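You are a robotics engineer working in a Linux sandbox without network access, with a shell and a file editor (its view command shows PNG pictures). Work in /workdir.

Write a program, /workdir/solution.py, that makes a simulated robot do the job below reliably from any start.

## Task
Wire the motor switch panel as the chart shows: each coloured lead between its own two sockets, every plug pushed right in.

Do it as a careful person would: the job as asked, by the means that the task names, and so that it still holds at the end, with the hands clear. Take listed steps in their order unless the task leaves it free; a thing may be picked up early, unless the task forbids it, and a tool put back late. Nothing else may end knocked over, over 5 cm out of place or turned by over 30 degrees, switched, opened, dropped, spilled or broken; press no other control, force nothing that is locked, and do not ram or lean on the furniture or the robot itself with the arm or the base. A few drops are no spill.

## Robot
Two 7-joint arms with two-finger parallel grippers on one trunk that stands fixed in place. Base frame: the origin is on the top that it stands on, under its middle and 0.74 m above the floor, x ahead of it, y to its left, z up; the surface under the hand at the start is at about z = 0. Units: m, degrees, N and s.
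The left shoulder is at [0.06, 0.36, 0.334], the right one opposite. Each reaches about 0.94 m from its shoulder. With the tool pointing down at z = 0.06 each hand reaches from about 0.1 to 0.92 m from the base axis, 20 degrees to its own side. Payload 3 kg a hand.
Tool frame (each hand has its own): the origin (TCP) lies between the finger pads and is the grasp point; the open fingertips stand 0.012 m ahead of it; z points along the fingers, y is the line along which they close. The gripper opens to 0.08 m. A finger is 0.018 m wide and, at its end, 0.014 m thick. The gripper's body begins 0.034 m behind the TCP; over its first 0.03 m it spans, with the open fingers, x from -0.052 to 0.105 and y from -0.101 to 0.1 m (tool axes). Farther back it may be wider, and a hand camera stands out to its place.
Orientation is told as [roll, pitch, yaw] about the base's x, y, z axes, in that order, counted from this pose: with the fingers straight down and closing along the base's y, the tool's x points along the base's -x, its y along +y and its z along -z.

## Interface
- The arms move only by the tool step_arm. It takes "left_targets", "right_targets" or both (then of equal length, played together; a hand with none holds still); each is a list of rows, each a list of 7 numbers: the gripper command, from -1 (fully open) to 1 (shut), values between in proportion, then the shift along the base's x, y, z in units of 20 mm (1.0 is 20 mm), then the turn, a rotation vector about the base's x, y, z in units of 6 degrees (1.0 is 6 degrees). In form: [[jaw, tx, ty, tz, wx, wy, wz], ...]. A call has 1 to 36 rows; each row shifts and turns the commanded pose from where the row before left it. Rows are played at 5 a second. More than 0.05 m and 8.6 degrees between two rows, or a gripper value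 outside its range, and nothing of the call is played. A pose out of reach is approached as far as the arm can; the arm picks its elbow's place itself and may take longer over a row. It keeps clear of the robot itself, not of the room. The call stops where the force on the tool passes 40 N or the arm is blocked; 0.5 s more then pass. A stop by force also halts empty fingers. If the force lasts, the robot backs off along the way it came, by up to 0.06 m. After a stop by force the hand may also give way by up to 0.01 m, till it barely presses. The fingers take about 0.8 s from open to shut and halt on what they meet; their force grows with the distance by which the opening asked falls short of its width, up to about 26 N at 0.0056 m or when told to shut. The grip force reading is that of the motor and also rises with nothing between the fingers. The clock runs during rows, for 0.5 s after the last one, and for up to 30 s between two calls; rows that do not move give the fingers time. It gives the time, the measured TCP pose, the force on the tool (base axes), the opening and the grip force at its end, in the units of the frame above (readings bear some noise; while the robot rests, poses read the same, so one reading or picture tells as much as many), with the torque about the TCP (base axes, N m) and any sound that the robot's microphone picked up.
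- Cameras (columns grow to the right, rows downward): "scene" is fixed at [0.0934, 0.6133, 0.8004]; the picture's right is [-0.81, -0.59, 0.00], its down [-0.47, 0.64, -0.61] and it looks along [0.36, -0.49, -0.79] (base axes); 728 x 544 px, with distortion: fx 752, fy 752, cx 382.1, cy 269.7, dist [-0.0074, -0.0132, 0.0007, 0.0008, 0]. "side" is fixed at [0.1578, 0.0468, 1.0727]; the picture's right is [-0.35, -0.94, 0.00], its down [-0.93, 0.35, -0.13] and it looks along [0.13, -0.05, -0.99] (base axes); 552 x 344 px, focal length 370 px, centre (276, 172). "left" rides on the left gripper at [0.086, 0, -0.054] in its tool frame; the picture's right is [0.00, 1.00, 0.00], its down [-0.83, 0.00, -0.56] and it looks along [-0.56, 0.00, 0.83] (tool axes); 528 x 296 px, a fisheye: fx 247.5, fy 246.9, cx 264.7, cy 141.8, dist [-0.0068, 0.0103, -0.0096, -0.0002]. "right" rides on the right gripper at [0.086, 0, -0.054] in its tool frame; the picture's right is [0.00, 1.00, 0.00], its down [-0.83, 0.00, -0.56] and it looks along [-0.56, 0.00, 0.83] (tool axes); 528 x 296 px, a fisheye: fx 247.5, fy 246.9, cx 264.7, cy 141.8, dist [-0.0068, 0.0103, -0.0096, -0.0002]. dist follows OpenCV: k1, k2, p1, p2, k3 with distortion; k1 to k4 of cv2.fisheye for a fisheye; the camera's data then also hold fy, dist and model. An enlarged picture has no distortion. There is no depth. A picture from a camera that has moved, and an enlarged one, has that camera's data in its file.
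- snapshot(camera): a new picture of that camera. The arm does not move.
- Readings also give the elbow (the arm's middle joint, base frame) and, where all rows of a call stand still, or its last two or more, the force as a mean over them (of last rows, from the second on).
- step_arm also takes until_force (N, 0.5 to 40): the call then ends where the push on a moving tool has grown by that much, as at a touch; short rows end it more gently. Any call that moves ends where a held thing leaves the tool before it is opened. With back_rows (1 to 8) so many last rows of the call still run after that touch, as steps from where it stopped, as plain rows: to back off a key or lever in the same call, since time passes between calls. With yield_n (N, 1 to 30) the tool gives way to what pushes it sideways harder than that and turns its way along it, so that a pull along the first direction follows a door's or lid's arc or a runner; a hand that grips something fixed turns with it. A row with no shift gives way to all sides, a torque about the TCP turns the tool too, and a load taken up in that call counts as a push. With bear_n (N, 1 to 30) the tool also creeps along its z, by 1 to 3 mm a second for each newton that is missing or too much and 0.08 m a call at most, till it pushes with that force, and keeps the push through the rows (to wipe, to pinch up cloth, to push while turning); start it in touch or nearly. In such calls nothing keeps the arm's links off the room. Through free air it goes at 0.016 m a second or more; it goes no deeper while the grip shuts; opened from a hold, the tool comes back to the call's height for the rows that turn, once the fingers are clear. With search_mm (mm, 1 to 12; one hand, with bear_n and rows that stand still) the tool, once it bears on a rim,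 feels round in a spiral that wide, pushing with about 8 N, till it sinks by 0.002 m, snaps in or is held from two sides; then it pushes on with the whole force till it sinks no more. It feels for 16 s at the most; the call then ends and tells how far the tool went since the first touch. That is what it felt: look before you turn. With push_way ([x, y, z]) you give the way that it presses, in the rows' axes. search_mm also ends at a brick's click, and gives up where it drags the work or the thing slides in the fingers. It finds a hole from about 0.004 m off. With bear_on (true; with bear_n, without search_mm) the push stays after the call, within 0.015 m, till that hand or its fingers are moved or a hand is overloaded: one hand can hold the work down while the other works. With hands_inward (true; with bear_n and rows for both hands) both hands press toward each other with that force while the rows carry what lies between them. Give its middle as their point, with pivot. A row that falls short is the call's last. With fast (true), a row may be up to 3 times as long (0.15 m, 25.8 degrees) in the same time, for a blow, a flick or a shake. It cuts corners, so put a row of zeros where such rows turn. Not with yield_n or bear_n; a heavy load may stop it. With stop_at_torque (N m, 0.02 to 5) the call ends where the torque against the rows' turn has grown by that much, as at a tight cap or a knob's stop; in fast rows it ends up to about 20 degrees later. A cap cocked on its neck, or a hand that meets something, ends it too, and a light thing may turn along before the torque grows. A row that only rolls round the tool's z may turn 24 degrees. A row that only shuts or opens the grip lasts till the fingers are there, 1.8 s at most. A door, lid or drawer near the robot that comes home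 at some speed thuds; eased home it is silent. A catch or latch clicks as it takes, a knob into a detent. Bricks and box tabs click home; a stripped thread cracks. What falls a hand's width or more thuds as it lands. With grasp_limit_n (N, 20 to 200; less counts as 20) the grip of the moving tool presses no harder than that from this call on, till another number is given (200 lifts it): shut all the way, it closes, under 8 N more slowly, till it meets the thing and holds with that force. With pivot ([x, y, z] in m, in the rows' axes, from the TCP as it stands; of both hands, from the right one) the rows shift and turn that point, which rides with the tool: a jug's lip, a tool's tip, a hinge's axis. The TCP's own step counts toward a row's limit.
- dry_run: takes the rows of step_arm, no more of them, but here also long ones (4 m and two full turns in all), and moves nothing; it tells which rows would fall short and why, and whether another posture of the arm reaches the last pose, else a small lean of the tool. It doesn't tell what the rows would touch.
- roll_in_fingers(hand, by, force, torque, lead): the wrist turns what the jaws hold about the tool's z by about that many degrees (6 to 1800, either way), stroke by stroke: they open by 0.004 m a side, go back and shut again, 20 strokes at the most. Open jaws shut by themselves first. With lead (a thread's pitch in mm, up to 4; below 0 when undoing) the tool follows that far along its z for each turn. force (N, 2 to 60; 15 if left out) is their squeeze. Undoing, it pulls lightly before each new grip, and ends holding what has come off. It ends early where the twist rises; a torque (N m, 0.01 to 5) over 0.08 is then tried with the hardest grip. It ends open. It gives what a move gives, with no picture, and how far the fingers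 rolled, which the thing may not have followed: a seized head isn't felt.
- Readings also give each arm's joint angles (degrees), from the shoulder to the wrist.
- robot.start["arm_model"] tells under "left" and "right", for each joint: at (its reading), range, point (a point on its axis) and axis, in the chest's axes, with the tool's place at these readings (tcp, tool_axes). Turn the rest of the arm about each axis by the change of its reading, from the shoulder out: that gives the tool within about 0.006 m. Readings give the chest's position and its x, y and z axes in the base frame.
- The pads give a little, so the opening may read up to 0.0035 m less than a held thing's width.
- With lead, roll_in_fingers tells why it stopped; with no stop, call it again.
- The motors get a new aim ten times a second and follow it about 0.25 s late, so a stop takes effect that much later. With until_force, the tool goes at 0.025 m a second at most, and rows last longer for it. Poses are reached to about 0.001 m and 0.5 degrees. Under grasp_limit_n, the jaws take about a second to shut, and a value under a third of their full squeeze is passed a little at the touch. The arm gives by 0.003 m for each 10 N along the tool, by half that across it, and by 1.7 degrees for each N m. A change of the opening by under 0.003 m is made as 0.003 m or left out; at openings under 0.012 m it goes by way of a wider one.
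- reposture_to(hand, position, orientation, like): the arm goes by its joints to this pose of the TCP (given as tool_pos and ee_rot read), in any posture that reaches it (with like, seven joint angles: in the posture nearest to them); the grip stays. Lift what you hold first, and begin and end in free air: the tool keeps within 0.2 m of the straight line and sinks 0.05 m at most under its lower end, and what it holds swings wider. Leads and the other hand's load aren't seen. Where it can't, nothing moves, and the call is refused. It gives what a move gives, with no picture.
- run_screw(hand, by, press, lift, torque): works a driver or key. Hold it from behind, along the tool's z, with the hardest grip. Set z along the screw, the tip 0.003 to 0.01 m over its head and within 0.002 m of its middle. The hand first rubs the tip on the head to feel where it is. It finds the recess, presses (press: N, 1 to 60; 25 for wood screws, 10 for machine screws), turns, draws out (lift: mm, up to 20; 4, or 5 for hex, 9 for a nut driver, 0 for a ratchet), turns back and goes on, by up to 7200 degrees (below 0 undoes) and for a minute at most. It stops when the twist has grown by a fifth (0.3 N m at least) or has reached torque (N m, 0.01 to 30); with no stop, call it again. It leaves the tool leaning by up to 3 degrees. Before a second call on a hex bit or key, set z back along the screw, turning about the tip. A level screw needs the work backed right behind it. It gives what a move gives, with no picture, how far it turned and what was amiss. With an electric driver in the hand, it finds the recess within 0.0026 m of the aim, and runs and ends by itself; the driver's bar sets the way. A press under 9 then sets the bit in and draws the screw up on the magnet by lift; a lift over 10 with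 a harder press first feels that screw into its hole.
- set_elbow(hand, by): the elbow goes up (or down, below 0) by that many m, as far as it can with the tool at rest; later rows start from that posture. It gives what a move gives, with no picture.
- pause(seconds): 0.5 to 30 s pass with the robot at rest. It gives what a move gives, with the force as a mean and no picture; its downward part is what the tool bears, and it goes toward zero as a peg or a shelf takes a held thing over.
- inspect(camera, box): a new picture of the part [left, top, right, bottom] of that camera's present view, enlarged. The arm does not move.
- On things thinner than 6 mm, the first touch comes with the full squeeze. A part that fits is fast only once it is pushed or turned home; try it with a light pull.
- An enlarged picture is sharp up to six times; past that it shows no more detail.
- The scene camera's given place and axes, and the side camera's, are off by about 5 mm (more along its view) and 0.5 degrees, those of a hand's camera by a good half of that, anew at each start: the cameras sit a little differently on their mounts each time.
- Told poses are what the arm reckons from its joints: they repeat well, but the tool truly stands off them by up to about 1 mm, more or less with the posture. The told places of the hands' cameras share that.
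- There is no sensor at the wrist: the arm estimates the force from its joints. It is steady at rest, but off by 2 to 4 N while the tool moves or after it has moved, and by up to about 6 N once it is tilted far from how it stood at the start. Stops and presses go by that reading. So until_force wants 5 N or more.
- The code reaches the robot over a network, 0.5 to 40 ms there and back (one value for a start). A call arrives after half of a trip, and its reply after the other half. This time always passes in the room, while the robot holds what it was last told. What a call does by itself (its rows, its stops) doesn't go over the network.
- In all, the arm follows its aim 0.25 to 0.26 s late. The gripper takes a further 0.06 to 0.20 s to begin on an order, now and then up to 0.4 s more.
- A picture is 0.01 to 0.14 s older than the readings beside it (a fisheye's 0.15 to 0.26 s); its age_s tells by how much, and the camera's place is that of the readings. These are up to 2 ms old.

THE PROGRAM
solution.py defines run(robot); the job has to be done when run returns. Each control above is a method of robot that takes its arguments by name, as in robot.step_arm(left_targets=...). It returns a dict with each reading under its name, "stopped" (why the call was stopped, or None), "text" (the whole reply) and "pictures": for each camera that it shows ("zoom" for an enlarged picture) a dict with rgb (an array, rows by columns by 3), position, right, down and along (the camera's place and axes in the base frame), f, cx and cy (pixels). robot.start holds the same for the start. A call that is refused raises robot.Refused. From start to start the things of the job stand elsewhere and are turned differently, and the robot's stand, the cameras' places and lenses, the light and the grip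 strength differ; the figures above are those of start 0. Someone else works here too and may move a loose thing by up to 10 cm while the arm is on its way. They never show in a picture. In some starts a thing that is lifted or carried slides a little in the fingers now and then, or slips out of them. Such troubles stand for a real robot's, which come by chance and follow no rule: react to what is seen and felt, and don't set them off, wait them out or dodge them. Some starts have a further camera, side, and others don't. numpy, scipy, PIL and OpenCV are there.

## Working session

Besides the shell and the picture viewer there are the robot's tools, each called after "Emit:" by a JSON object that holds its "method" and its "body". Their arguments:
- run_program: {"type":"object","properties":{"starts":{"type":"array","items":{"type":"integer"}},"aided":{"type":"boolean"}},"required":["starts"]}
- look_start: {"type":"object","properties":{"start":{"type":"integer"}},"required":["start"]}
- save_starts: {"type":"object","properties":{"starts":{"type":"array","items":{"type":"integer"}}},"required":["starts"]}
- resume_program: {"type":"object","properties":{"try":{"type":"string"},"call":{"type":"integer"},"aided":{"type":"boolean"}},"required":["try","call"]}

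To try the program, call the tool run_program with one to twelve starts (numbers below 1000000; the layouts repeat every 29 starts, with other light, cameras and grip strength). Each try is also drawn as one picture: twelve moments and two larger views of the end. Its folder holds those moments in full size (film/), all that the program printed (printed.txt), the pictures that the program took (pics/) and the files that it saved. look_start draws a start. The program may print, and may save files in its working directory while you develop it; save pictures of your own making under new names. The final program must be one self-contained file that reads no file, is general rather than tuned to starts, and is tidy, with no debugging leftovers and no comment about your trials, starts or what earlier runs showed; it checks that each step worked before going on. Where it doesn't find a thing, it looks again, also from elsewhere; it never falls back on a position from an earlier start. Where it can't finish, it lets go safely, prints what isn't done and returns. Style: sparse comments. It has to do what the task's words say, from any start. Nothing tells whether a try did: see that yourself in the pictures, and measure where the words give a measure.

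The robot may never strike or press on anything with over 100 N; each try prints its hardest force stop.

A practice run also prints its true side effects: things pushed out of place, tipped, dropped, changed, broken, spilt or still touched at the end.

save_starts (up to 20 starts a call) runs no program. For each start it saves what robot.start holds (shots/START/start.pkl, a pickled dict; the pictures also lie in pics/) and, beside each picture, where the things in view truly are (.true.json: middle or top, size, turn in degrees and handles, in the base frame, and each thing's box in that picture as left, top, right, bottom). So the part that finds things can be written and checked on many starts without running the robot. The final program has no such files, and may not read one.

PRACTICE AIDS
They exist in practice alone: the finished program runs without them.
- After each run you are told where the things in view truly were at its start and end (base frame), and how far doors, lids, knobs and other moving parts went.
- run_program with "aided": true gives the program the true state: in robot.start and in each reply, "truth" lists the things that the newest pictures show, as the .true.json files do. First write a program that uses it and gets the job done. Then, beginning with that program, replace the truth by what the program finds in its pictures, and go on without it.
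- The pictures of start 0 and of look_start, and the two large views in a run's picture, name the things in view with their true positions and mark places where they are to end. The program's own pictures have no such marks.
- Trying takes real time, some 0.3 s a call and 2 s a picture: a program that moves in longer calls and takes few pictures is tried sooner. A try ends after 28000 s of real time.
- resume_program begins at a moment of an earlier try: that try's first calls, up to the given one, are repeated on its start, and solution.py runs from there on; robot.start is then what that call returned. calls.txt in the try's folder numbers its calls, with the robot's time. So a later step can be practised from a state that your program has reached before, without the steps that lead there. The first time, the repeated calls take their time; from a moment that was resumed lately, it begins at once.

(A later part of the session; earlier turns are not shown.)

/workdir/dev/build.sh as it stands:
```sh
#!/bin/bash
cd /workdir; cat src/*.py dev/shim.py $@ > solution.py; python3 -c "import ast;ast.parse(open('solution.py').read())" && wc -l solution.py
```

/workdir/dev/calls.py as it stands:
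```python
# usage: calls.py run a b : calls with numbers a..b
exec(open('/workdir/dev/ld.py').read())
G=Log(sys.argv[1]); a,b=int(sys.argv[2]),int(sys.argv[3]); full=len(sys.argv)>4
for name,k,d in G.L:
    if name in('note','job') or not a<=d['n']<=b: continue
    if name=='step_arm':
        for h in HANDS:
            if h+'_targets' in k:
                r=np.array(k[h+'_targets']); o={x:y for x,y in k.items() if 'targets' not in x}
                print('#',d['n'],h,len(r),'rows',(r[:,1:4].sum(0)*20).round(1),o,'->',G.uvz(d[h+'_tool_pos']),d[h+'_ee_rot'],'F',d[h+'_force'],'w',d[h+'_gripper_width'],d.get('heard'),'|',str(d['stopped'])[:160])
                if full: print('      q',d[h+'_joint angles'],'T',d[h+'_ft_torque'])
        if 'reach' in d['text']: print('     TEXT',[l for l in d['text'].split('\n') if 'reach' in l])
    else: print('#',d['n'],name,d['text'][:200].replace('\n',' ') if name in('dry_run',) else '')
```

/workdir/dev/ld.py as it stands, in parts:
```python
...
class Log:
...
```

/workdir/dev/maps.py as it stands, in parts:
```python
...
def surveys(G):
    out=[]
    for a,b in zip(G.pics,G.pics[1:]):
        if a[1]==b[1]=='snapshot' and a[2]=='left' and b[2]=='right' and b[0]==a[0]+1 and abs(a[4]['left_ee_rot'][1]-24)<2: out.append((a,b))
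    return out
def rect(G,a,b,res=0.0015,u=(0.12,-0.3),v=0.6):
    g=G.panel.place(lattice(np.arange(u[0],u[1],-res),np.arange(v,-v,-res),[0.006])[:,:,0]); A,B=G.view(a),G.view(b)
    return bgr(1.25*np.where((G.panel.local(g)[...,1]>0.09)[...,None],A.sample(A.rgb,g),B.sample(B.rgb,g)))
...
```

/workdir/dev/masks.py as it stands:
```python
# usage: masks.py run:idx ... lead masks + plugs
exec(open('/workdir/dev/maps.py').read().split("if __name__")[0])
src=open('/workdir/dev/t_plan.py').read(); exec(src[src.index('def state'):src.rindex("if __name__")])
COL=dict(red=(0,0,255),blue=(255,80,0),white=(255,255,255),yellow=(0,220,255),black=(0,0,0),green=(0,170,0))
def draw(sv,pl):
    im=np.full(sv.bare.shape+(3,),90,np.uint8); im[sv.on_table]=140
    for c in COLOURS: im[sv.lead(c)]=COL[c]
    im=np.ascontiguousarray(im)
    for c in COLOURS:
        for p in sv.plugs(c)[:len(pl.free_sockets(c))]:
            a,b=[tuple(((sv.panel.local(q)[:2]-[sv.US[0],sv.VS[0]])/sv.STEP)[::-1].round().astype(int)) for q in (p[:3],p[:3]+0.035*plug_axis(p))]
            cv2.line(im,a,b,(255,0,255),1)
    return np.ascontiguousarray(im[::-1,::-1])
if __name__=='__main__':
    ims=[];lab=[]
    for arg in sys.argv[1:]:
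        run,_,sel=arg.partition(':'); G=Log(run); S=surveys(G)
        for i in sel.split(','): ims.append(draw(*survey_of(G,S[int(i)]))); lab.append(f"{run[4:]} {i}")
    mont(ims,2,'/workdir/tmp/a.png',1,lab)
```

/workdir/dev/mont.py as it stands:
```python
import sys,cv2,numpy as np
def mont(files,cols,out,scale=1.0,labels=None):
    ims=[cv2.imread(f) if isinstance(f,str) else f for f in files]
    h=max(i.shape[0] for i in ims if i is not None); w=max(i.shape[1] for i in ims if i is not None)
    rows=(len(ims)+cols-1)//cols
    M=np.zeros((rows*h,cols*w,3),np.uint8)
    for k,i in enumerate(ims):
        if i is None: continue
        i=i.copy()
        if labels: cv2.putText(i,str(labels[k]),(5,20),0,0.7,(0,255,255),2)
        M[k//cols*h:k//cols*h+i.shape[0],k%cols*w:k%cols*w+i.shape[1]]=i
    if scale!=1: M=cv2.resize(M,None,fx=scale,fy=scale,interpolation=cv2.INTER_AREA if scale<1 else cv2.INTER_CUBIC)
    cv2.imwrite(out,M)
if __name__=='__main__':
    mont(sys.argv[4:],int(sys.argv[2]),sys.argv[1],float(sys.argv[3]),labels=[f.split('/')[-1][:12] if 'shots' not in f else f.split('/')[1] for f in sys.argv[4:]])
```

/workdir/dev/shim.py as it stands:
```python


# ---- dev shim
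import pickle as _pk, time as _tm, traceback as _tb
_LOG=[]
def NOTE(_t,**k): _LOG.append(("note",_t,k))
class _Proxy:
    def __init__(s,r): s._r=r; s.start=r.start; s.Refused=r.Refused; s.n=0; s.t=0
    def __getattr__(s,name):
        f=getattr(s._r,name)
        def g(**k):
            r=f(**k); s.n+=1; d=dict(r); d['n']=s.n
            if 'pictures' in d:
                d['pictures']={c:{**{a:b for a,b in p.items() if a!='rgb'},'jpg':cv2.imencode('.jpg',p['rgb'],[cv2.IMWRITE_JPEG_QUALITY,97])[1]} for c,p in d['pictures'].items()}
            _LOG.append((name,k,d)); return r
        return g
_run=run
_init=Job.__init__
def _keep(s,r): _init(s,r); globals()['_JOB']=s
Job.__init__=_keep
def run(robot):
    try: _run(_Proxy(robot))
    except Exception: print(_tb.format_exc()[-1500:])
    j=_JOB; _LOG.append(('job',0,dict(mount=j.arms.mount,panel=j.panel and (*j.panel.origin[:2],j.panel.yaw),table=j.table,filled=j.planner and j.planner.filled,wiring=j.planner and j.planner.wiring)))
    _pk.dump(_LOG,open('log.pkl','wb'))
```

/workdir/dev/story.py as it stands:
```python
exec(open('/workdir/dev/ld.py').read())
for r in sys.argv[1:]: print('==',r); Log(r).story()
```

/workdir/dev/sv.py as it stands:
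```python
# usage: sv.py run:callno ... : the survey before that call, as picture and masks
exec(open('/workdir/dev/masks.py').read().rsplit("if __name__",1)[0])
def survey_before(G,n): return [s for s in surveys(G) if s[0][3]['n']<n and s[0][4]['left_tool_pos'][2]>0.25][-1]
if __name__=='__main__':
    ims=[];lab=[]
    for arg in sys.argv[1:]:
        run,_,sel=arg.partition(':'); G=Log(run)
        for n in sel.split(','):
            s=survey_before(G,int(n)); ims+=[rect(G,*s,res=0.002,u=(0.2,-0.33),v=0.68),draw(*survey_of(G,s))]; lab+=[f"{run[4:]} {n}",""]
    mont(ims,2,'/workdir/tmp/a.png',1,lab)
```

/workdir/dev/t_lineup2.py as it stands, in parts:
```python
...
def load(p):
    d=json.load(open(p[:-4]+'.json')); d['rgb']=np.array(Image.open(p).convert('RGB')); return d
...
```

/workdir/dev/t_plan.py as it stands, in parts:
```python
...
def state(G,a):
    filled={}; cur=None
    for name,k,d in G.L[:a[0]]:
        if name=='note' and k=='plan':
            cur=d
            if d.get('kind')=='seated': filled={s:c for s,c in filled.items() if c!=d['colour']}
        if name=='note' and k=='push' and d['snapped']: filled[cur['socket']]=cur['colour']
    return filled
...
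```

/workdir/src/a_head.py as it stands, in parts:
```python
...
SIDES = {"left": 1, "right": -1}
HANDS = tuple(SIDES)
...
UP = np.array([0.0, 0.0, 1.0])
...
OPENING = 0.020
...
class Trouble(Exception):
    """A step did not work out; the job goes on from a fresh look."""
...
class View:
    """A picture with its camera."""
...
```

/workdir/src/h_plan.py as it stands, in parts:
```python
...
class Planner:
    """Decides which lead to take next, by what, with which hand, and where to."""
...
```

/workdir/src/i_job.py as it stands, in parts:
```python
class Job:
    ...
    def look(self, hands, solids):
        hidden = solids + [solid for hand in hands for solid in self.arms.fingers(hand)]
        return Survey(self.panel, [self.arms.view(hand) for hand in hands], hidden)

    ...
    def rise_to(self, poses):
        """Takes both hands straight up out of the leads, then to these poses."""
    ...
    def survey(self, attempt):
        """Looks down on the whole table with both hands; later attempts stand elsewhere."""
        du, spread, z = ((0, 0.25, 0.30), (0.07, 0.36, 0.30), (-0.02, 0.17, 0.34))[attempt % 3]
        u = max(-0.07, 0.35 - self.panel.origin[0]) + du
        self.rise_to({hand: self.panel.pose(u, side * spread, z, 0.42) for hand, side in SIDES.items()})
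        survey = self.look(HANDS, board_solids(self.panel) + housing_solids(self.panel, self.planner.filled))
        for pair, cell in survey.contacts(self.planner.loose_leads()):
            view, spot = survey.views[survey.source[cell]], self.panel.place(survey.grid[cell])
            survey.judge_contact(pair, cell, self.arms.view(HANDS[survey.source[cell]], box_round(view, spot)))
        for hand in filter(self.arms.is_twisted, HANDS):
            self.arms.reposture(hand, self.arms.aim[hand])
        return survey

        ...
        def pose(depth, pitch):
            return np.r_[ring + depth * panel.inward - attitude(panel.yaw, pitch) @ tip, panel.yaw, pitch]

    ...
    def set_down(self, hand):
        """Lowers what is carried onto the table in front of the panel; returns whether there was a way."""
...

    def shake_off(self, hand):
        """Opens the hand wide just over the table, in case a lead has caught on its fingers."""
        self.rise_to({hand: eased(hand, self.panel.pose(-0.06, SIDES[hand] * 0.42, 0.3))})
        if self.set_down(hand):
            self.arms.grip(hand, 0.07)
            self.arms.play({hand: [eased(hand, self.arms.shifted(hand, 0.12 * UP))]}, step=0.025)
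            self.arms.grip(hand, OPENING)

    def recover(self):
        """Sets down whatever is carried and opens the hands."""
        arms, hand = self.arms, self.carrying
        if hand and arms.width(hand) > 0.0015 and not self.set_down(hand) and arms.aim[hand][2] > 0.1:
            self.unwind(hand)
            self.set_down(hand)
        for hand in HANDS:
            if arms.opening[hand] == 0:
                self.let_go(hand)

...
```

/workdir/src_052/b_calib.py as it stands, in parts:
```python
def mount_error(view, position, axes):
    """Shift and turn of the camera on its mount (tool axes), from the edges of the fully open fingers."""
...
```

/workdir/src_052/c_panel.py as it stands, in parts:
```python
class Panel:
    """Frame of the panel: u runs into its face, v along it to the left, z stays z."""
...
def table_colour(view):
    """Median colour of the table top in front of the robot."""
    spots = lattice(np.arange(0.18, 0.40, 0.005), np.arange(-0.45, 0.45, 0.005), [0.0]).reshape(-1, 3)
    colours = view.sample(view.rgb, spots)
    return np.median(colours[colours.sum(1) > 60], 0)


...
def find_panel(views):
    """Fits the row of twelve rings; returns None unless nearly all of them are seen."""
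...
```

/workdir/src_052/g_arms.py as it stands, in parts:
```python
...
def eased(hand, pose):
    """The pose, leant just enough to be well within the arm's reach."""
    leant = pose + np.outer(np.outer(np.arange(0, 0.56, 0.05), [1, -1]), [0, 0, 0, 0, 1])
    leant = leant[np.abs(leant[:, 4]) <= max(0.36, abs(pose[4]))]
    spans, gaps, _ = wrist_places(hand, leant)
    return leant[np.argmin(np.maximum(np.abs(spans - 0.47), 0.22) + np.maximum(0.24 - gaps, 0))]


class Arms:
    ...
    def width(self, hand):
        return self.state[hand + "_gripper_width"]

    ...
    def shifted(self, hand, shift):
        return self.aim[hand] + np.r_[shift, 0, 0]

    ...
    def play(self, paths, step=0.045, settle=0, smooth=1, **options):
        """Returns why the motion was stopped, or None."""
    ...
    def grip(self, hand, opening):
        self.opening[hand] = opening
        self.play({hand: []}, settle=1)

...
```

```bash
cd /workdir && python3 dev/mont.py tmp/a.png 2 1 $(ls runs/056_start145/pics/*_left.png) && python3 dev/calls.py 056_start145 1 15 | cut -c1-210
```

```text
# 1 snapshot 
# 2 left 6 rows [-58.8  60.6  -0.4] {} -> [-59.9 420.  299.5] [-0.1, -0.1, 0.1] F [-0.1, -1.3, -0.8] w 0.0313 None | None
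# 3 dry_run every row is in reach
# 4 left 14 rows [ -50.    0. -250.] {} -> [-109.4  420.    49.8] [0.1, 20.0, 0.1] F [-0.2, -0.3, 0.1] w 0.0313 None | None
# 5 left 7 rows [  0.   0. -32.] {'until_force': 6} -> [-109.5  420.1   18.1] [0.1, 20.0, 0.2] F [0.1, -0.5, -0.1] w 0.0313 None | None
# 6 left 1 rows [0. 0. 0.] {} -> [-109.4  420.2   18.2] [0.1, 20.0, 0.2] F [0.1, -0.8, 0.5] w 0.0703 None | None
# 7 left 5 rows [  0.   0. 120.] {} -> [-110.   420.3  137.7] [0.1, 19.9, 0.2] F [1.3, -0.2, -0.6] w 0.0703 None | None
# 8 left 1 rows [0. 0. 0.] {} -> [-109.9  420.3  137.6] [0.1, 19.9, 0.2] F [1.2, -0.2, -0.6] w 0.0201 None | None
# 9 snapshot 
# 10 left 9 rows [  40. -170.  162.] {} -> [-70.1 250.4 299.7] [0.3, 24.0, 0.4] F [0.1, 1.0, -1.0] w 0.0201 None | None
# 10 right 9 rows [-68.9 107.9   1.1] {} -> [ -70.4 -251.   300. ] [0.0, 23.9, -0.2] F [-0.5, 0.3, 1.0] w 0.0199 None | None
# 11 snapshot 
# 12 snapshot 
# 13 inspect 
# 14 left 1 rows [0. 0. 0.] {} -> [-70.1 250.5 299.7] [0.3, 24.0, 0.3] F [0.1, 1.0, -1.0] w 0.0201 None | None
# 15 right 1 rows [0. 0. 0.] {} -> [ -70.3 -251.1  300.1] [0.1, 23.9, -0.2] F [-0.4, 0.2, 1.0] w 0.0199 None | None
```

View /workdir/tmp/a.png

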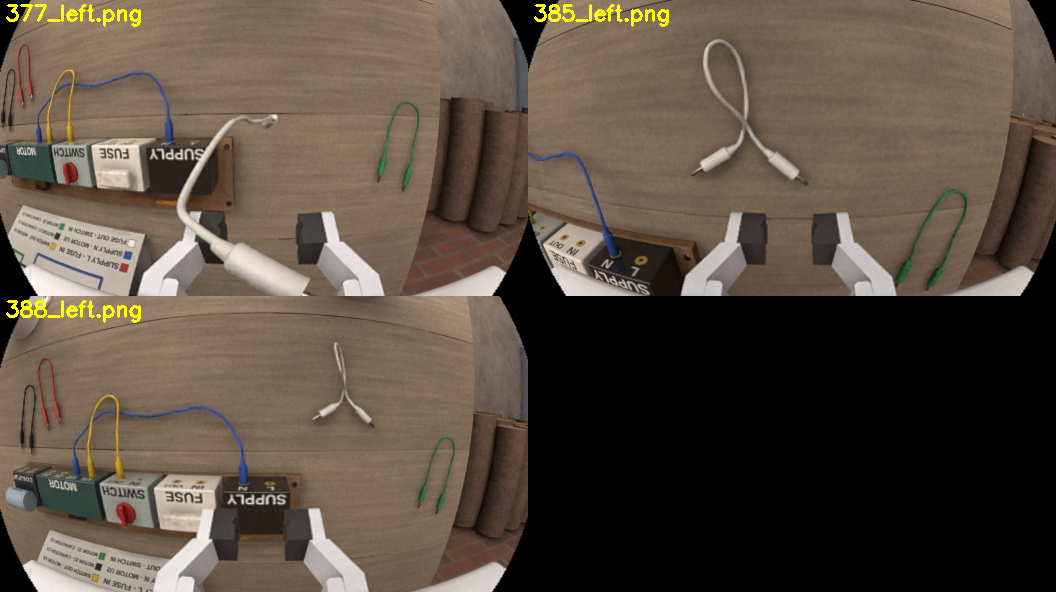

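```bash
cd /workdir && python3 - <<'E'
def sub(p,a,b):
    s=open(p).read(); assert s.count(a)==1,(p,a,s.count(a)); open(p,'w').write(s.replace(a,b))
f='src/i_job.py'
s=open(f).read(); a=s.index("    def shake_off("); b=s.index("    def recover(")
s=s[:a]+'''    def check_empty(self, hand):
        """Shuts the hand in free air. A lead that has caught in it is shed just over the table beside the panel."""
        arms = self.arms
        arms.grip(hand, 0.0)
        if arms.width(hand) > 0.0015:
            self.carrying = hand
            self.rise_to({hand: eased(hand, self.panel.pose(-0.06, SIDES[hand] * 0.42, 0.3))})
            if self.set_down(hand):
                self.carrying = None
                arms.grip(hand, 0.07)
                arms.play({hand: [eased(hand, arms.shifted(hand, 0.12 * UP))]}, step=0.025)
            raise Trouble(f"a lead had caught in the {hand} hand")
        arms.grip(hand, OPENING)

'''+s[b:]
open(f,'w').write(s)
sub(f,"""        survey = self.look(HANDS, board_solids""","""        if attempt:
            for hand in HANDS:
                self.check_empty(hand)
        survey = self.look(HANDS, board_solids""")
E
cat > dev/h_shake.py <<'E'


def _cal(s):
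    s.arms.mount={h:np.array(v) for h,v in MOUNT.items()}; s.table={h:np.float32(v) for h,v in TABLE.items()}
    s.panel=Panel(*PANEL); s.planner=Planner(s.panel,{'red': [0, 2], 'blue': [1, 7], 'white': [3, 4], 'yellow': [5, 6], 'black': [8, 10], 'green': [9, 11]})
    s.planner.filled={k:c for c in DONE for k in s.planner.wiring[c]}
    s.arms.opening=dict.fromkeys(HANDS,OPENING)
Job.calibrate=_cal; Job.locate_panel=Job.locate_chart=lambda s:None
_adv=Job.advance
def _first(s,failures):
    Job.advance=_adv; raise Trouble('(resumed)')
Job.advance=_first
E
cat > dev/mkcal.py <<'E'
# usage: mkcal.py run colours... : calibration of a try without log, from its pictures
exec(open('/workdir/dev/ld.py').read())
import json,os
d=f'/workdir/runs/{sys.argv[1]}/pics/'; names=sorted(n[:-4] for n in os.listdir(d) if n.endswith('.png') and n[:3]!='000')
def pic(n): p=json.load(open(d+n+'.json')); p['rgb']=cv2.imread(d+n+'.png')[...,::-1]; return p
def frame(p):
    cam=np.array([p['right'],p['down'],p['along']]).T; R=cam@np.linalg.inv(np.array([[0,1,0],[-0.829,0,-0.559],[-0.559,0,0.829]]).T)
    return np.array(p['position'])-R@[0.086,0,-0.054],R
M={};T={}
for n in names[:2]:
    p=pic(n); h=n[4:]; *e,q=mount_error(View(p),*frame(p)); M[h]=np.array(e); T[h]=table_colour(View(p)).tolist()
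P=find_panel([View(pic(n),*M[n[4:]]@frame(pic(n))[1].T) for n in names[2:4]])
print(f"\n\nMOUNT={ {h:v.tolist() for h,v in M.items()} }\nTABLE={T}\nPANEL={[float(v) for v in (*P.origin[:2],P.yaw)]}\nDONE={sys.argv[2:]}")
E
python3 dev/mkcal.py 048_start145 blue yellow > dev/h_cal.py; cut -c1-200 dev/h_cal.py; bash dev/build.sh dev/h_cal.py dev/h_shake.py
```

```text
MOUNT={'left': [[0.0018333333333333333, 0.001611111111111111, -0.0008333333333333343], [1.2125068643922878e-19, 5.976122374740068e-24, -1.798162294358296e-19]], 'right': [[-0.0016111111111111111, 0.00
TABLE={'left': [123.4521484375, 103.375, 85.41357421875], 'right': [109.712890625, 94.21875, 79.25]}
PANEL=[0.42862323323111634, -0.039936695921892085, 0.0004076402333703867]
DONE=['blue', 'yellow']
1525 solution.py
```

Emit:
{"method": "resume_program", "body": {"try": "048_start145", "call": 332}}

```text
start 145: the program ran to its end; ended at 858 s after 265 calls; force stops 0; side effects: none; picture: runs/057_start145/film.png
truly, at the start (base frame, m): yellow link lead middle [0.266, 0.234, 0.003]; yellow plug middle [0.35, 0.254, 0.006], turned -92.0 degrees; yellow plug middle [0.348, 0.208, 0.006], turned -92.0 degrees; green link lead middle [0.247, 0.145, 0.003]; green plug middle [0.332, 0.151, 0.006], turned -102.0 degrees; green plug middle [0.323, 0.106, 0.006], turned -101.0 degrees; blue link lead middle [0.26, -0.022, 0.003]; blue plug middle [0.379, 0.068, 0.006], turned -99.0 degrees; blue plug middle [0.345, -0.145, 0.006], turned -99.0 degrees; red link lead middle [0.246, -0.251, 0.003]; red plug middle [0.32, -0.207, 0.006], turned -75.0 degrees; red plug middle [0.332, -0.252, 0.006], turned -75.0 degrees; black link lead middle [0.299, -0.327, 0.003]; black plug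 middle [0.385, -0.324, 0.006], turned -103.0 degrees; black plug middle [0.374, -0.369, 0.006], turned -103.0 degrees; white link lead middle [0.303, 0.38, 0.003]
truly, at the end (base frame, m): yellow link lead middle [0.341, -0.056, 0.031]; yellow plug middle [0.42, -0.022, 0.05], turned -90.0 degrees; yellow plug middle [0.42, -0.086, 0.05], turned -90.0 degrees; green link lead middle [0.352, -0.249, 0.037]; green plug middle [0.42, -0.302, 0.05], turned -90.0 degrees; green plug middle [0.42, -0.2, 0.05], turned -90.0 degrees; blue link lead middle [0.345, 0.03, 0.023]; blue plug middle [0.42, 0.182, 0.05], turned -90.0 degrees; blue plug middle [0.42, -0.124, 0.05], turned -90.0 degrees; red link lead middle [0.353, 0.167, 0.037]; red plug middle [0.42, 0.118, 0.05], turned -90.0 degrees; red plug middle [0.42, 0.22, 0.05], turned -90.0 degrees; black link lead middle [0.342, -0.212, 0.035]; black plug middle [0.42, -0.162, 0.05], turned -90.0 degrees; black plug middle [0.42, -0.264, 0.05], turned -90.0 degrees; white link lead middle [0.344, 0.055, 0.034]
Trying again: (resumed)
Trying again: a lead had caught in the left hand
All six leads are wired and every plug is right in.
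```

```bash
cd /workdir; python3 dev/mkcal.py 053_start240 blue yellow white red > dev/h_cal.py; bash dev/build.sh dev/h_cal.py dev/h_shake.py
```

```text
1525 solution.py
```

Emit:
{"method": "resume_program", "body": {"try": "053_start240", "call": 217}}

```text
start 240: the program ran to its end; ended at 592 s after 185 calls; force stops 0; side effects: none; picture: runs/058_start240/film.png
truly, at the start (base frame, m): yellow link lead middle [0.203, 0.155, 0.003]; yellow plug middle [0.284, 0.181, 0.006], turned -87.0 degrees; yellow plug middle [0.286, 0.138, 0.006], turned -85.0 degrees; green link lead middle [0.288, 0.104, 0.003]; green plug middle [0.365, 0.141, 0.006], turned -79.0 degrees; green plug middle [0.373, 0.096, 0.006], turned -80.0 degrees; blue link lead middle [0.227, -0.053, 0.003]; blue plug middle [0.303, 0.075, 0.006], turned -77.0 degrees; blue plug middle [0.351, -0.134, 0.006], turned -77.0 degrees; red link lead middle [0.284, -0.24, 0.005]; red plug middle [0.356, -0.191, 0.006], turned -68.0 degrees; red plug middle [0.366, -0.23, 0.006], turned -68.0 degrees; black link lead middle [0.29, -0.296, 0.004]; black plug middle [0.368, -0.329, 0.006], turned -125.0 degrees; black plug middle [0.348, -0.356, 0.006], turned -120.0 degrees; white link lead middle [0.347, 0.326, 0.003]
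truly, at the end (base frame, m): yellow link lead middle [0.341, -0.056, 0.032]; yellow plug middle [0.42, -0.022, 0.05], turned -90.0 degrees; yellow plug middle [0.42, -0.086, 0.05], turned -90.0 degrees; green link lead middle [0.351, -0.249, 0.038]; green plug middle [0.42, -0.302, 0.05], turned -90.0 degrees; green plug middle [0.42, -0.2, 0.05], turned -89.0 degrees; blue link lead middle [0.341, 0.029, 0.029]; blue plug middle [0.42, 0.182, 0.05], turned -90.0 degrees; blue plug middle [0.42, -0.124, 0.05], turned -90.0 degrees; red link lead middle [0.353, 0.167, 0.037]; red plug middle [0.42, 0.118, 0.05], turned -90.0 degrees; red plug middle [0.42, 0.22, 0.05], turned -90.0 degrees; black link lead middle [0.342, -0.211, 0.04]; black plug middle [0.42, -0.264, 0.05], turned 90.0 degrees; black plug middle [0.42, -0.162, 0.05], turned 90.0 degrees; white link lead middle [0.34, 0.049, 0.034]
Trying again: (resumed)
Trying again: the fingers met something beside the black lead
Trying again: the black lead is not between the pads
Trying again: the black lead is not between the pads
All six leads are wired and every plug is right in.
```

```bash
cd /workdir && python3 dev/story.py 058_start240 | cut -c1-150; bash dev/build.sh
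```

```text
== 058_start240
     # None trouble {'text': '(resumed)'}
#11 t=347 black -> 10 left plug [ -65. -298.] -35 hand -35 -0.25 goal  side 1 cost 9.1
     # 13 trouble {'text': 'the fingers met something beside the black lead'}
#35 t=369 black -> 8 left plug [ -86. -313.] -72 hand -44 -0.13 goal  side -1 cost 11.5
     # 39 trouble {'text': 'the black lead is not between the pads'}
#52 t=399 black -> 8 left plug [ -72. -305.] -30 hand -30 0.0 goal  side -1 cost 9.8
     # 56 trouble {'text': 'the black lead is not between the pads'}
#69 t=423 black park right cable [-122. -256.] -30 hand -30 0.55 goal [  28. -560.] side -1 cost 12.1
#85 t=453 black -> 8 right plug [ 125. -559.] -2 hand -2 0.0 goal  side -1 cost 1.5
#109 t=497 black -> 10 left plug [ -38. -202.] -24 hand -1 -0.25 goal  side 1 cost 4.6
     #116 fit d=[ 5.7  0.  -0.5] rise 0.2 q 0.93 ring [0.  0.5] 0.57 
#130 t=525 green -> 11 left plug [ 79. 620.] -7 hand -7 -0.25 goal  side -1 cost 5.4
#154 t=566 green -> 9 left plug [ -49. -345.] -27 hand -9 -0.25 goal  side 1 cost 5.6
1507 solution.py
```

Emit:
{"method": "run_program", "body": {"starts": [240,8,211,7,26]}}

```text
start 240: the program ran to its end; ended at 530 s after 379 calls; force stops 0; side effects: none; picture: runs/059_start240/film.png
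truly, at the start (base frame, m): yellow link lead middle [0.203, 0.155, 0.003]; yellow plug middle [0.284, 0.181, 0.006], turned -87.0 degrees; yellow plug middle [0.286, 0.138, 0.006], turned -85.0 degrees; green link lead middle [0.288, 0.104, 0.003]; green plug middle [0.365, 0.141, 0.006], turned -79.0 degrees; green plug middle [0.373, 0.096, 0.006], turned -80.0 degrees; blue link lead middle [0.227, -0.053, 0.003]; blue plug middle [0.303, 0.075, 0.006], turned -77.0 degrees; blue plug middle [0.351, -0.134, 0.006], turned -77.0 degrees; red link lead middle [0.284, -0.24, 0.005]; red plug middle [0.356, -0.191, 0.006], turned -68.0 degrees; red plug middle [0.366, -0.23, 0.006], turned -68.0 degrees; black link lead middle [0.29, -0.296, 0.004]; black plug middle [0.368, -0.329, 0.006], turned -125.0 degrees; black plug middle [0.348, -0.356, 0.006], turned -120.0 degrees; white link lead middle [0.347, 0.326, 0.003]
truly, at the end (base frame, m): yellow link lead middle [0.342, -0.055, 0.031]; yellow plug middle [0.42, -0.022, 0.05], turned -90.0 degrees; yellow plug middle [0.42, -0.086, 0.05], turned -90.0 degrees; green link lead middle [0.353, -0.249, 0.035]; green plug middle [0.42, -0.302, 0.05], turned -90.0 degrees; green plug middle [0.42, -0.2, 0.05], turned -90.0 degrees; blue link lead middle [0.342, 0.029, 0.027]; blue plug middle [0.42, 0.182, 0.05], turned -90.0 degrees; blue plug middle [0.42, -0.124, 0.05], turned -90.0 degrees; red link lead middle [0.354, 0.167, 0.035]; red plug middle [0.42, 0.118, 0.05], turned -91.0 degrees; red plug middle [0.42, 0.22, 0.05], turned -90.0 degrees; black link lead middle [0.342, -0.214, 0.035]; black plug middle [0.42, -0.162, 0.05], turned -90.0 degrees; black plug middle [0.42, -0.264, 0.05], turned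 -91.0 degrees; white link lead middle [0.34, 0.048, 0.035]
Trying again: the fingers met something beside the yellow lead
All six leads are wired and every plug is right in.

start 8: the program ran to its end; ended at 530 s after 380 calls; force stops 0; side effects: none; picture: runs/059_start8/film.png
truly, at the start (base frame, m): yellow link lead middle [0.203, 0.155, 0.003]; yellow plug middle [0.284, 0.181, 0.006], turned -87.0 degrees; yellow plug middle [0.286, 0.138, 0.006], turned -85.0 degrees; green link lead middle [0.288, 0.104, 0.003]; green plug middle [0.365, 0.141, 0.006], turned -79.0 degrees; green plug middle [0.373, 0.096, 0.006], turned -80.0 degrees; blue link lead middle [0.227, -0.053, 0.003]; blue plug middle [0.303, 0.075, 0.006], turned -77.0 degrees; blue plug middle [0.351, -0.134, 0.006], turned -77.0 degrees; red link lead middle [0.284, -0.24, 0.005]; red plug middle [0.356, -0.191, 0.006], turned -68.0 degrees; red plug middle [0.366, -0.23, 0.006], turned -68.0 degrees; black link lead middle [0.29, -0.296, 0.004]; black plug middle [0.368, -0.329, 0.006], turned -125.0 degrees; black plug middle [0.348, -0.356, 0.006], turned -120.0 degrees; white link lead middle [0.347, 0.326, 0.003]
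truly, at the end (base frame, m): yellow link lead middle [0.342, -0.056, 0.031]; yellow plug middle [0.42, -0.022, 0.05], turned -90.0 degrees; yellow plug middle [0.42, -0.086, 0.05], turned -90.0 degrees; green link lead middle [0.353, -0.25, 0.036]; green plug middle [0.42, -0.302, 0.05], turned -90.0 degrees; green plug middle [0.42, -0.2, 0.05], turned -89.0 degrees; blue link lead middle [0.342, 0.03, 0.028]; blue plug middle [0.42, 0.182, 0.05], turned -90.0 degrees; blue plug middle [0.42, -0.124, 0.05], turned -90.0 degrees; red link lead middle [0.354, 0.167, 0.034]; red plug middle [0.42, 0.118, 0.05], turned -90.0 degrees; red plug middle [0.42, 0.22, 0.05], turned -90.0 degrees; black link lead middle [0.342, -0.214, 0.034]; black plug middle [0.42, -0.162, 0.05], turned -90.0 degrees; black plug middle [0.42, -0.264, 0.05], turned -90.0 degrees; white link lead middle [0.34, 0.048, 0.035]
Trying again: the fingers met something beside the yellow lead
All six leads are wired and every plug is right in.

start 211: the program ran to its end; ended at 499 s after 358 calls; force stops 0; side effects: none; picture: runs/059_start211/film.png
truly, at the start (base frame, m): yellow link lead middle [0.203, 0.155, 0.003]; yellow plug middle [0.284, 0.181, 0.006], turned -87.0 degrees; yellow plug middle [0.286, 0.138, 0.006], turned -85.0 degrees; green link lead middle [0.288, 0.104, 0.003]; green plug middle [0.365, 0.141, 0.006], turned -79.0 degrees; green plug middle [0.373, 0.096, 0.006], turned -80.0 degrees; blue link lead middle [0.227, -0.053, 0.003]; blue plug middle [0.303, 0.075, 0.006], turned -77.0 degrees; blue plug middle [0.351, -0.134, 0.006], turned -77.0 degrees; red link lead middle [0.284, -0.24, 0.005]; red plug middle [0.356, -0.191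, 0.006], turned -68.0 degrees; red plug middle [0.366, -0.23, 0.006], turned -68.0 degrees; black link lead middle [0.29, -0.296, 0.004]; black plug middle [0.368, -0.329, 0.006], turned -125.0 degrees; black plug middle [0.348, -0.356, 0.006], turned -120.0 degrees; white link lead middle [0.347, 0.326, 0.003]
truly, at the end (base frame, m): yellow link lead middle [0.341, -0.056, 0.032]; yellow plug middle [0.42, -0.022, 0.05], turned -90.0 degrees; yellow plug middle [0.42, -0.086, 0.05], turned -90.0 degrees; green link lead middle [0.352, -0.249, 0.037]; green plug middle [0.42, -0.302, 0.05], turned -90.0 degrees; green plug middle [0.42, -0.2, 0.05], turned -89.0 degrees; blue link lead middle [0.342, 0.03, 0.028]; blue plug middle [0.42, 0.182, 0.05], turned -90.0 degrees; blue plug middle [0.42, -0.124, 0.05], turned -90.0 degrees; red link lead middle [0.354, 0.167, 0.034]; red plug middle [0.42, 0.118, 0.05], turned -90.0 degrees; red plug middle [0.42, 0.22, 0.05], turned -90.0 degrees; black link lead middle [0.342, -0.214, 0.035]; black plug middle [0.42, -0.162, 0.05], turned -90.0 degrees; black plug middle [0.42, -0.264, 0.05], turned -90.0 degrees; white link lead middle [0.34, 0.048, 0.036]
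All six leads are wired and every plug is right in.

start 7: the program ran to its end; ended at 504 s after 341 calls; force stops 0; side effects: none; picture: runs/059_start7/film.png
truly, at the start (base frame, m): yellow link lead middle [0.27, 0.311, 0.003]; yellow plug middle [0.353, 0.335, 0.006], turned -89.0 degrees; yellow plug middle [0.354, 0.289, 0.006], turned -89.0 degrees; green link lead middle [0.288, 0.239, 0.003]; green plug middle [0.373, 0.241, 0.006], turned -104.0 degrees; green plug middle [0.362, 0.196, 0.006], turned -104.0 degrees; blue link lead middle [0.212, 0.048, 0.004]; blue plug middle [0.325, 0.144, 0.006], turned -95.0 degrees; blue plug middle [0.304, -0.07, 0.006], turned -98.0 degrees; red link lead middle [0.237, -0.043, 0.003]; red plug middle [0.29, 0.025, 0.006], turned -53.0 degrees; red plug middle [0.316, -0.013, 0.006], turned -54.0 degrees; black link lead middle [0.28, -0.2, 0.003]; black plug middle [0.365, -0.204, 0.006], turned -108.0 degrees; black plug middle [0.351, -0.248, 0.006], turned -108.0 degrees; white link lead middle [0.393, 0.477, 0.003]
truly, at the end (base frame, m): yellow link lead middle [0.341, 0.045, 0.032]; yellow plug middle [0.42, 0.078, 0.05], turned -91.0 degrees; yellow plug middle [0.42, 0.014, 0.05], turned -90.0 degrees; green link lead middle [0.352, -0.149, 0.036]; green plug middle [0.42, -0.202, 0.05], turned -90.0 degrees; green plug middle [0.42, -0.1, 0.05], turned -89.0 degrees; blue link lead middle [0.341, 0.13, 0.027]; blue plug middle [0.42, 0.282, 0.05], turned -90.0 degrees; blue plug middle [0.42, -0.024, 0.05], turned -90.0 degrees; red link lead middle [0.354, 0.267, 0.034]; red plug middle [0.42, 0.218, 0.05], turned -90.0 degrees; red plug middle [0.42, 0.32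, 0.05], turned -90.0 degrees; black link lead middle [0.343, -0.113, 0.034]; black plug middle [0.42, -0.062, 0.05], turned -90.0 degrees; black plug middle [0.42, -0.164, 0.05], turned -90.0 degrees; white link lead middle [0.34, 0.149, 0.034]
All six leads are wired and every plug is right in.

start 26: the program ran to its end; ended at 508 s after 344 calls; force stops 0; side effects: none; picture: runs/059_start26/film.png
truly, at the start (base frame, m): yellow link lead middle [0.24, 0.339, 0.003]; yellow plug middle [0.31, 0.388, 0.006], turned -70.0 degrees; yellow plug middle [0.326, 0.345, 0.006], turned -72.0 degrees; green link lead middle [0.217, 0.286, 0.005]; green plug middle [0.295, 0.262, 0.006], turned -120.0 degrees; green plug middle [0.29, 0.246, 0.006], turned -105.0 degrees; blue link lead middle [0.261, 0.133, 0.003]; blue plug middle [0.375, 0.249, 0.006], turned -93.0 degrees; blue plug middle [0.365, 0.034, 0.006], turned -93.0 degrees; red link lead middle [0.223, -0.033, 0.003]; red plug middle [0.296, 0.012, 0.006], turned -74.0 degrees; red plug middle [0.309, -0.032, 0.006], turned -74.0 degrees; black link lead middle [0.313, -0.247, 0.003]; black plug middle [0.383, -0.197, 0.006], turned -70.0 degrees; black plug middle [0.399, -0.241, 0.006], turned -70.0 degrees; white link lead middle [0.346, 0.532, 0.003]
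truly, at the end (base frame, m): yellow link lead middle [0.34, 0.096, 0.033]; yellow plug middle [0.42, 0.128, 0.05], turned -90.0 degrees; yellow plug middle [0.42, 0.064, 0.05], turned -90.0 degrees; green link lead middle [0.352, -0.099, 0.036]; green plug middle [0.42, -0.152, 0.05], turned -90.0 degrees; green plug middle [0.42, -0.05, 0.05], turned -90.0 degrees; blue link lead middle [0.337, 0.172, 0.026]; blue plug middle [0.42, 0.332, 0.05], turned -90.0 degrees; blue plug middle [0.42, 0.026, 0.05], turned -90.0 degrees; red link lead middle [0.353, 0.318, 0.035]; red plug middle [0.42, 0.268, 0.05], turned -91.0 degrees; red plug middle [0.42, 0.37, 0.05], turned -90.0 degrees; black link lead middle [0.342, -0.062, 0.035]; black plug middle [0.42, -0.012, 0.05], turned -90.0 degrees; black plug middle [0.42, -0.114, 0.05], turned -90.0 degrees; white link lead middle [0.34, 0.198, 0.036]
All six leads are wired and every plug is right in.
```

```bash
cd /workdir; python3 dev/story.py 059_start240 059_start211 059_start7 | grep -v fit | cut -c1-140; cat > dev/t_s.py <<'E'
exec(open('/workdir/dev/sv.py').read().rsplit("if __name__",1)[0])
ims=[];lab=[]
for r in sys.argv[1:]:
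    G=Log(r); S=[s for s in surveys(G) if s[0][4]['left_tool_pos'][2]>0.25]
    for s in S:
        f=state(G,s[0])
        if sorted(f.values()).count('red')==1 or (len(f)==6 and not any(l.startswith(r[4:]) for l in lab)): ims.append(rect(G,*s,res=0.002,u=(0.12,-0.3),v=0.6)); lab.append(f"{r[4:]} #{s[0][3]['n']}")
mont(ims,2,'/workdir/tmp/a.png',1,lab)
E
python3 dev/t_s.py 059_start240 059_start8 059_start211
```

```text
== 059_start240
     # 12 cover {'upper': 'red', 'lower': 'black', 'area': np.int64(23)}
     # 12 cover {'upper': 'black', 'lower': 'red', 'area': np.int64(6)}
     # 13 cover {'upper': 'red', 'lower': 'black', 'area': np.int64(4)}
     # 13 cover {'upper': 'black', 'lower': 'red', 'area': np.int64(13)}
     # 14 cover {'upper': 'blue', 'lower': 'green', 'area': np.int64(0)}
     # 14 cover {'upper': 'green', 'lower': 'blue', 'area': np.int64(0)}
     # 15 cover {'upper': 'yellow', 'lower': 'green', 'area': np.int64(0)}
     # 15 cover {'upper': 'green', 'lower': 'yellow', 'area': np.int64(0)}
#19 t=20 yellow park right plug [-143.  178.] 6 hand 6 0.0 goal [  71. -590.] side 1 cost 8.0
     # 21 trouble {'text': 'the fingers met something beside the yellow lead'}
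     # 29 cover {'upper': 'red', 'lower': 'black', 'area': np.int64(28)}
     # 29 cover {'upper': 'black', 'lower': 'red', 'area': np.int64(7)}
     # 30 cover {'upper': 'blue', 'lower': 'green', 'area': np.int64(0)}
     # 30 cover {'upper': 'green', 'lower': 'blue', 'area': np.int64(0)}
     # 31 cover {'upper': 'yellow', 'lower': 'green', 'area': np.int64(2)}
     # 31 cover {'upper': 'green', 'lower': 'yellow', 'area': np.int64(0)}
#35 t=42 yellow park right plug [-145.  221.] 3 hand 3 0.0 goal [  71. -530.] side -1 cost 4.1
     # 49 cover {'upper': 'red', 'lower': 'black', 'area': np.int64(22)}
     # 49 cover {'upper': 'black', 'lower': 'red', 'area': np.int64(4)}
     # 50 cover {'upper': 'red', 'lower': 'black', 'area': np.int64(4)}
     # 50 cover {'upper': 'black', 'lower': 'red', 'area': np.int64(12)}
     # 51 cover {'upper': 'blue', 'lower': 'green', 'area': np.int64(0)}
     # 51 cover {'upper': 'green', 'lower': 'blue', 'area': np.int64(0)}
#55 t=77 green park left plug [-64. 182.] 10 hand 10 0.0 goal [ 71. 620.] side -1 cost 9.8
     # 68 cover {'upper': 'red', 'lower': 'black', 'area': np.int64(22)}
     # 68 cover {'upper': 'black', 'lower': 'red', 'area': np.int64(4)}
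     # 69 cover {'upper': 'red', 'lower': 'black', 'area': np.int64(4)}
     # 69 cover {'upper': 'black', 'lower': 'red', 'area': np.int64(14)}
#73 t=109 blue -> 7 left plug [-77. -93.] 13 hand 13 0.0 goal  side 1 cost 0.4
     # 91 cover {'upper': 'red', 'lower': 'black', 'area': np.int64(22)}
     # 91 cover {'upper': 'black', 'lower': 'red', 'area': np.int64(5)}
     # 92 cover {'upper': 'red', 'lower': 'black', 'area': np.int64(2)}
     # 92 cover {'upper': 'black', 'lower': 'red', 'area': np.int64(13)}
#96 t=136 blue -> 1 right plug [-126.  116.] 12 hand 12 0.0 goal  side -1 cost 0.2
     # 114 cover {'upper': 'red', 'lower': 'black', 'area': np.int64(23)}
     # 114 cover {'upper': 'black', 'lower': 'red', 'area': np.int64(4)}
     # 115 cover {'upper': 'red', 'lower': 'black', 'area': np.int64(4)}
     # 115 cover {'upper': 'black', 'lower': 'red', 'area': np.int64(14)}
#119 t=165 yellow -> 6 right plug [  56. -588.] -7 hand -7 0.0 goal  side 1 cost 0.6
     # 139 cover {'upper': 'red', 'lower': 'black', 'area': np.int64(24)}
     # 139 cover {'upper': 'black', 'lower': 'red', 'area': np.int64(4)}
     # 140 cover {'upper': 'red', 'lower': 'black', 'area': np.int64(4)}
     # 140 cover {'upper': 'black', 'lower': 'red', 'area': np.int64(13)}
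#144 t=203 yellow -> 5 left plug [-39.  26.] 12 hand 0 -0.25 goal  side -1 cost 2.8
     # 155 firm {'depth': np.float64(0.020595814600760962), 'force': array([-22. ,   4.6,   3.2])}
     # 162 cover {'upper': 'red', 'lower': 'black', 'area': np.int64(23)}
     # 162 cover {'upper': 'black', 'lower': 'red', 'area': np.int64(5)}
     # 163 cover {'upper': 'red', 'lower': 'black', 'area': np.int64(4)}
     # 163 cover {'upper': 'black', 'lower': 'red', 'area': np.int64(14)}
#167 t=232 white -> 4 right plug [  3. 357.] 9 hand -8 -0.25 goal  side 1 cost 5.1
     # 187 cover {'upper': 'red', 'lower': 'black', 'area': np.int64(22)}
     # 187 cover {'upper': 'black', 'lower': 'red', 'area': np.int64(4)}
     # 188 cover {'upper': 'red', 'lower': 'black', 'area': np.int64(4)}
     # 188 cover {'upper': 'black', 'lower': 'red', 'area': np.int64(14)}
#192 t=269 white -> 3 right plug [-37. 115.] 11 hand -1 -0.25 goal  side -1 cost 2.3
       push 12.0 False F [-34.3, -10.1, 6.9] w 0.0101
     # 208 firm {'depth': np.float64(0.016449937382317908), 'force': array([-19.9,  -7.2,   5.6])}
     # 215 cover {'upper': 'red', 'lower': 'black', 'area': np.int64(23)}
     # 215 cover {'upper': 'black', 'lower': 'red', 'area': np.int64(4)}
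     # 216 cover {'upper': 'red', 'lower': 'black', 'area': np.int64(4)}
     # 216 cover {'upper': 'black', 'lower': 'red', 'area': np.int64(13)}
#220 t=303 red park left plug [ -73. -150.] 22 hand 22 0.0 goal [ 71. 500.] side -1 cost 12.1
#236 t=337 black -> 10 left plug [ -88. -301.] -60 hand -54 -0.25 goal  side 1 cost 3.2
#259 t=374 black -> 8 left plug [ -32. -162.] 16 hand -1 -0.25 goal  side -1 cost 4.5
#280 t=400 red -> 0 left plug [ 57. 447.] -8 hand -8 0.0 goal  side 1 cost 2.9
#303 t=436 red -> 2 right plug [-46. 333.] 14 hand 2 -0.13 goal  side -1 cost 1.7
#324 t=463 green -> 11 left plug [ 81. 621.] -7 hand -7 -0.25 goal  side -1 cost 5.3
#348 t=504 green -> 9 left plug [ -44. -336.] -24 hand -7 -0.25 goal  side 1 cost 5.5
== 059_start211
     # 12 cover {'upper': 'red', 'lower': 'black', 'area': np.int64(2)}
     # 12 cover {'upper': 'black', 'lower': 'red', 'area': np.int64(13)}
     # 13 cover {'upper': 'blue', 'lower': 'green', 'area': np.int64(0)}
     # 13 cover {'upper': 'green', 'lower': 'blue', 'area': np.int64(0)}
     # 14 cover {'upper': 'yellow', 'lower': 'green', 'area': np.int64(0)}
     # 14 cover {'upper': 'green', 'lower': 'yellow', 'area': np.int64(0)}
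#18 t=20 yellow park right plug [-143.  221.] 3 hand 3 0.0 goal [  71. -530.] side -1 cost 4.1
     # 32 cover {'upper': 'red', 'lower': 'black', 'area': np.int64(22)}
     # 32 cover {'upper': 'black', 'lower': 'red', 'area': np.int64(4)}
     # 33 cover {'upper': 'red', 'lower': 'black', 'area': np.int64(3)}
     # 33 cover {'upper': 'black', 'lower': 'red', 'area': np.int64(12)}
     # 34 cover {'upper': 'blue', 'lower': 'green', 'area': np.int64(0)}
     # 34 cover {'upper': 'green', 'lower': 'blue', 'area': np.int64(0)}
#38 t=54 green park left plug [-64. 183.] 11 hand 11 0.0 goal [ 71. 620.] side -1 cost 9.9
     # 51 cover {'upper': 'red', 'lower': 'black', 'area': np.int64(21)}
     # 51 cover {'upper': 'black', 'lower': 'red', 'area': np.int64(4)}
     # 52 cover {'upper': 'red', 'lower': 'black', 'area': np.int64(3)}
     # 52 cover {'upper': 'black', 'lower': 'red', 'area': np.int64(14)}
#56 t=86 blue -> 7 left plug [-78. -93.] 13 hand 13 0.0 goal  side 1 cost 0.4
     # 74 cover {'upper': 'red', 'lower': 'black', 'area': np.int64(21)}
     # 74 cover {'upper': 'black', 'lower': 'red', 'area': np.int64(4)}
     # 75 cover {'upper': 'red', 'lower': 'black', 'area': np.int64(2)}
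     # 75 cover {'upper': 'black', 'lower': 'red', 'area': np.int64(13)}
#79 t=112 blue -> 1 right plug [-125.  117.] 12 hand 12 0.0 goal  side -1 cost 0.2
     # 97 cover {'upper': 'red', 'lower': 'black', 'area': np.int64(21)}
     # 97 cover {'upper': 'black', 'lower': 'red', 'area': np.int64(4)}
     # 98 cover {'upper': 'red', 'lower': 'black', 'area': np.int64(3)}
     # 98 cover {'upper': 'black', 'lower': 'red', 'area': np.int64(13)}
#102 t=141 yellow -> 6 right plug [  56. -589.] -6 hand -6 0.0 goal  side 1 cost 0.6
     # 122 cover {'upper': 'red', 'lower': 'black', 'area': np.int64(2)}
     # 122 cover {'upper': 'black', 'lower': 'red', 'area': np.int64(14)}
#126 t=179 yellow -> 5 left plug [-37.  18.] 5 hand -1 -0.25 goal  side -1 cost 2.2
     # 138 firm {'depth': np.float64(0.022450872694262627), 'force': array([-26.3,   6.9,   1.5])}
     # 145 cover {'upper': 'red', 'lower': 'black', 'area': np.int64(21)}
     # 145 cover {'upper': 'black', 'lower': 'red', 'area': np.int64(4)}
     # 146 cover {'upper': 'red', 'lower': 'black', 'area': np.int64(3)}
     # 146 cover {'upper': 'black', 'lower': 'red', 'area': np.int64(14)}
#150 t=208 white -> 4 right plug [  6. 356.] 8 hand -9 -0.25 goal  side 1 cost 5.1
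     # 170 cover {'upper': 'red', 'lower': 'black', 'area': np.int64(20)}
     # 170 cover {'upper': 'black', 'lower': 'red', 'area': np.int64(4)}
     # 171 cover {'upper': 'red', 'lower': 'black', 'area': np.int64(3)}
     # 171 cover {'upper': 'black', 'lower': 'red', 'area': np.int64(12)}
#175 t=245 white -> 3 right plug [-35. 113.] 12 hand 0 -0.25 goal  side -1 cost 3.3
     # 194 cover {'upper': 'red', 'lower': 'black', 'area': np.int64(22)}
     # 194 cover {'upper': 'black', 'lower': 'red', 'area': np.int64(4)}
     # 195 cover {'upper': 'red', 'lower': 'black', 'area': np.int64(3)}
     # 195 cover {'upper': 'black', 'lower': 'red', 'area': np.int64(14)}
#199 t=273 red park left plug [ -73. -149.] 22 hand 22 0.0 goal [ 71. 500.] side -1 cost 12.2
#215 t=307 black -> 10 left plug [ -87. -301.] -64 hand -53 -0.25 goal  side 1 cost 3.7
#238 t=343 black -> 8 left plug [ -41. -155.] 21 hand 4 -0.25 goal  side -1 cost 2.5
#259 t=369 red -> 0 left plug [ 56. 441.] -9 hand -9 0.0 goal  side 1 cost 2.9
#282 t=404 red -> 2 right plug [-61. 342.] 28 hand 16 -0.25 goal  side -1 cost 2.1
#303 t=432 green -> 11 left plug [ 80. 620.] -5 hand -5 -0.25 goal  side -1 cost 5.5
#327 t=474 green -> 9 left plug [ -49. -347.] -27 hand -9 -0.25 goal  side 1 cost 5.8
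== 059_start7
     # 12 cover {'upper': 'red', 'lower': 'blue', 'area': np.int64(0)}
     # 12 cover {'upper': 'blue', 'lower': 'red', 'area': np.int64(22)}
     # 13 cover {'upper': 'red', 'lower': 'blue', 'area': np.int64(0)}
     # 13 cover {'upper': 'blue', 'lower': 'red', 'area': np.int64(20)}
#17 t=19 red park left plug [-139.  -35.] 37 hand 37 0.0 goal [ 71. 620.] side -1 cost 7.3
#33 t=54 yellow park right plug [-72. 231.] 1 hand 1 0.0 goal [  71. -620.] side 1 cost 2.9
#50 t=89 green park right plug [-54. 183.] -14 hand -8 0.0 goal [ -49. -410.] side -1 cost 10.3
#66 t=120 blue -> 7 left plug [-124. -128.] -7 hand -7 0.0 goal  side 1 cost 1.3
#87 t=146 blue -> 1 right plug [-103.   87.] -6 hand -6 0.0 goal  side -1 cost 0.3
#108 t=175 yellow -> 6 right plug [  79. -622.] 8 hand 8 0.0 goal  side 1 cost 0.3
#132 t=218 yellow -> 5 right plug [-67.  46.] 40 hand 6 -0.25 goal  side -1 cost 11.1
#154 t=246 white -> 4 left plug [ 29. 357.] -29 hand -29 -0.25 goal  side 1 cost 4.7
     # 167 STOP/heard stopped in row 5 (left hand): it sank and bears again, or is held from two sides; the comm None
       search 10.9  F [-1.6, 1.9, -1.5] w 0.0099
     # 169 firm {'depth': np.float64(0.015416637873182945), 'force': array([-1.9,  0.6, -0.1])}
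#180 t=292 white -> 3 right plug [-38. 126.] 19 hand 1 -0.25 goal  side -1 cost 2.5
#201 t=319 black -> 8 left plug [ -64. -261.] -18 hand -18 0.0 goal  side -1 cost 0.2
#223 t=353 black -> 10 left plug [ -50. -203.] -29 hand -11 -0.25 goal  side 1 cost 3.6
#243 t=379 red -> 0 left plug [ 57. 553.] -15 hand -15 0.0 goal  side 1 cost 3.4
#266 t=414 red -> 2 left plug [-47. 335.] 17 hand -1 0.0 goal  side -1 cost 5.0
#287 t=443 green -> 11 left plug [ -43. -410.] -9 hand -9 -0.25 goal  side -1 cost 3.8
#310 t=479 green -> 9 left plug [ -50. -340.] -26 hand -9 -0.25 goal  side 1 cost 2.6
```

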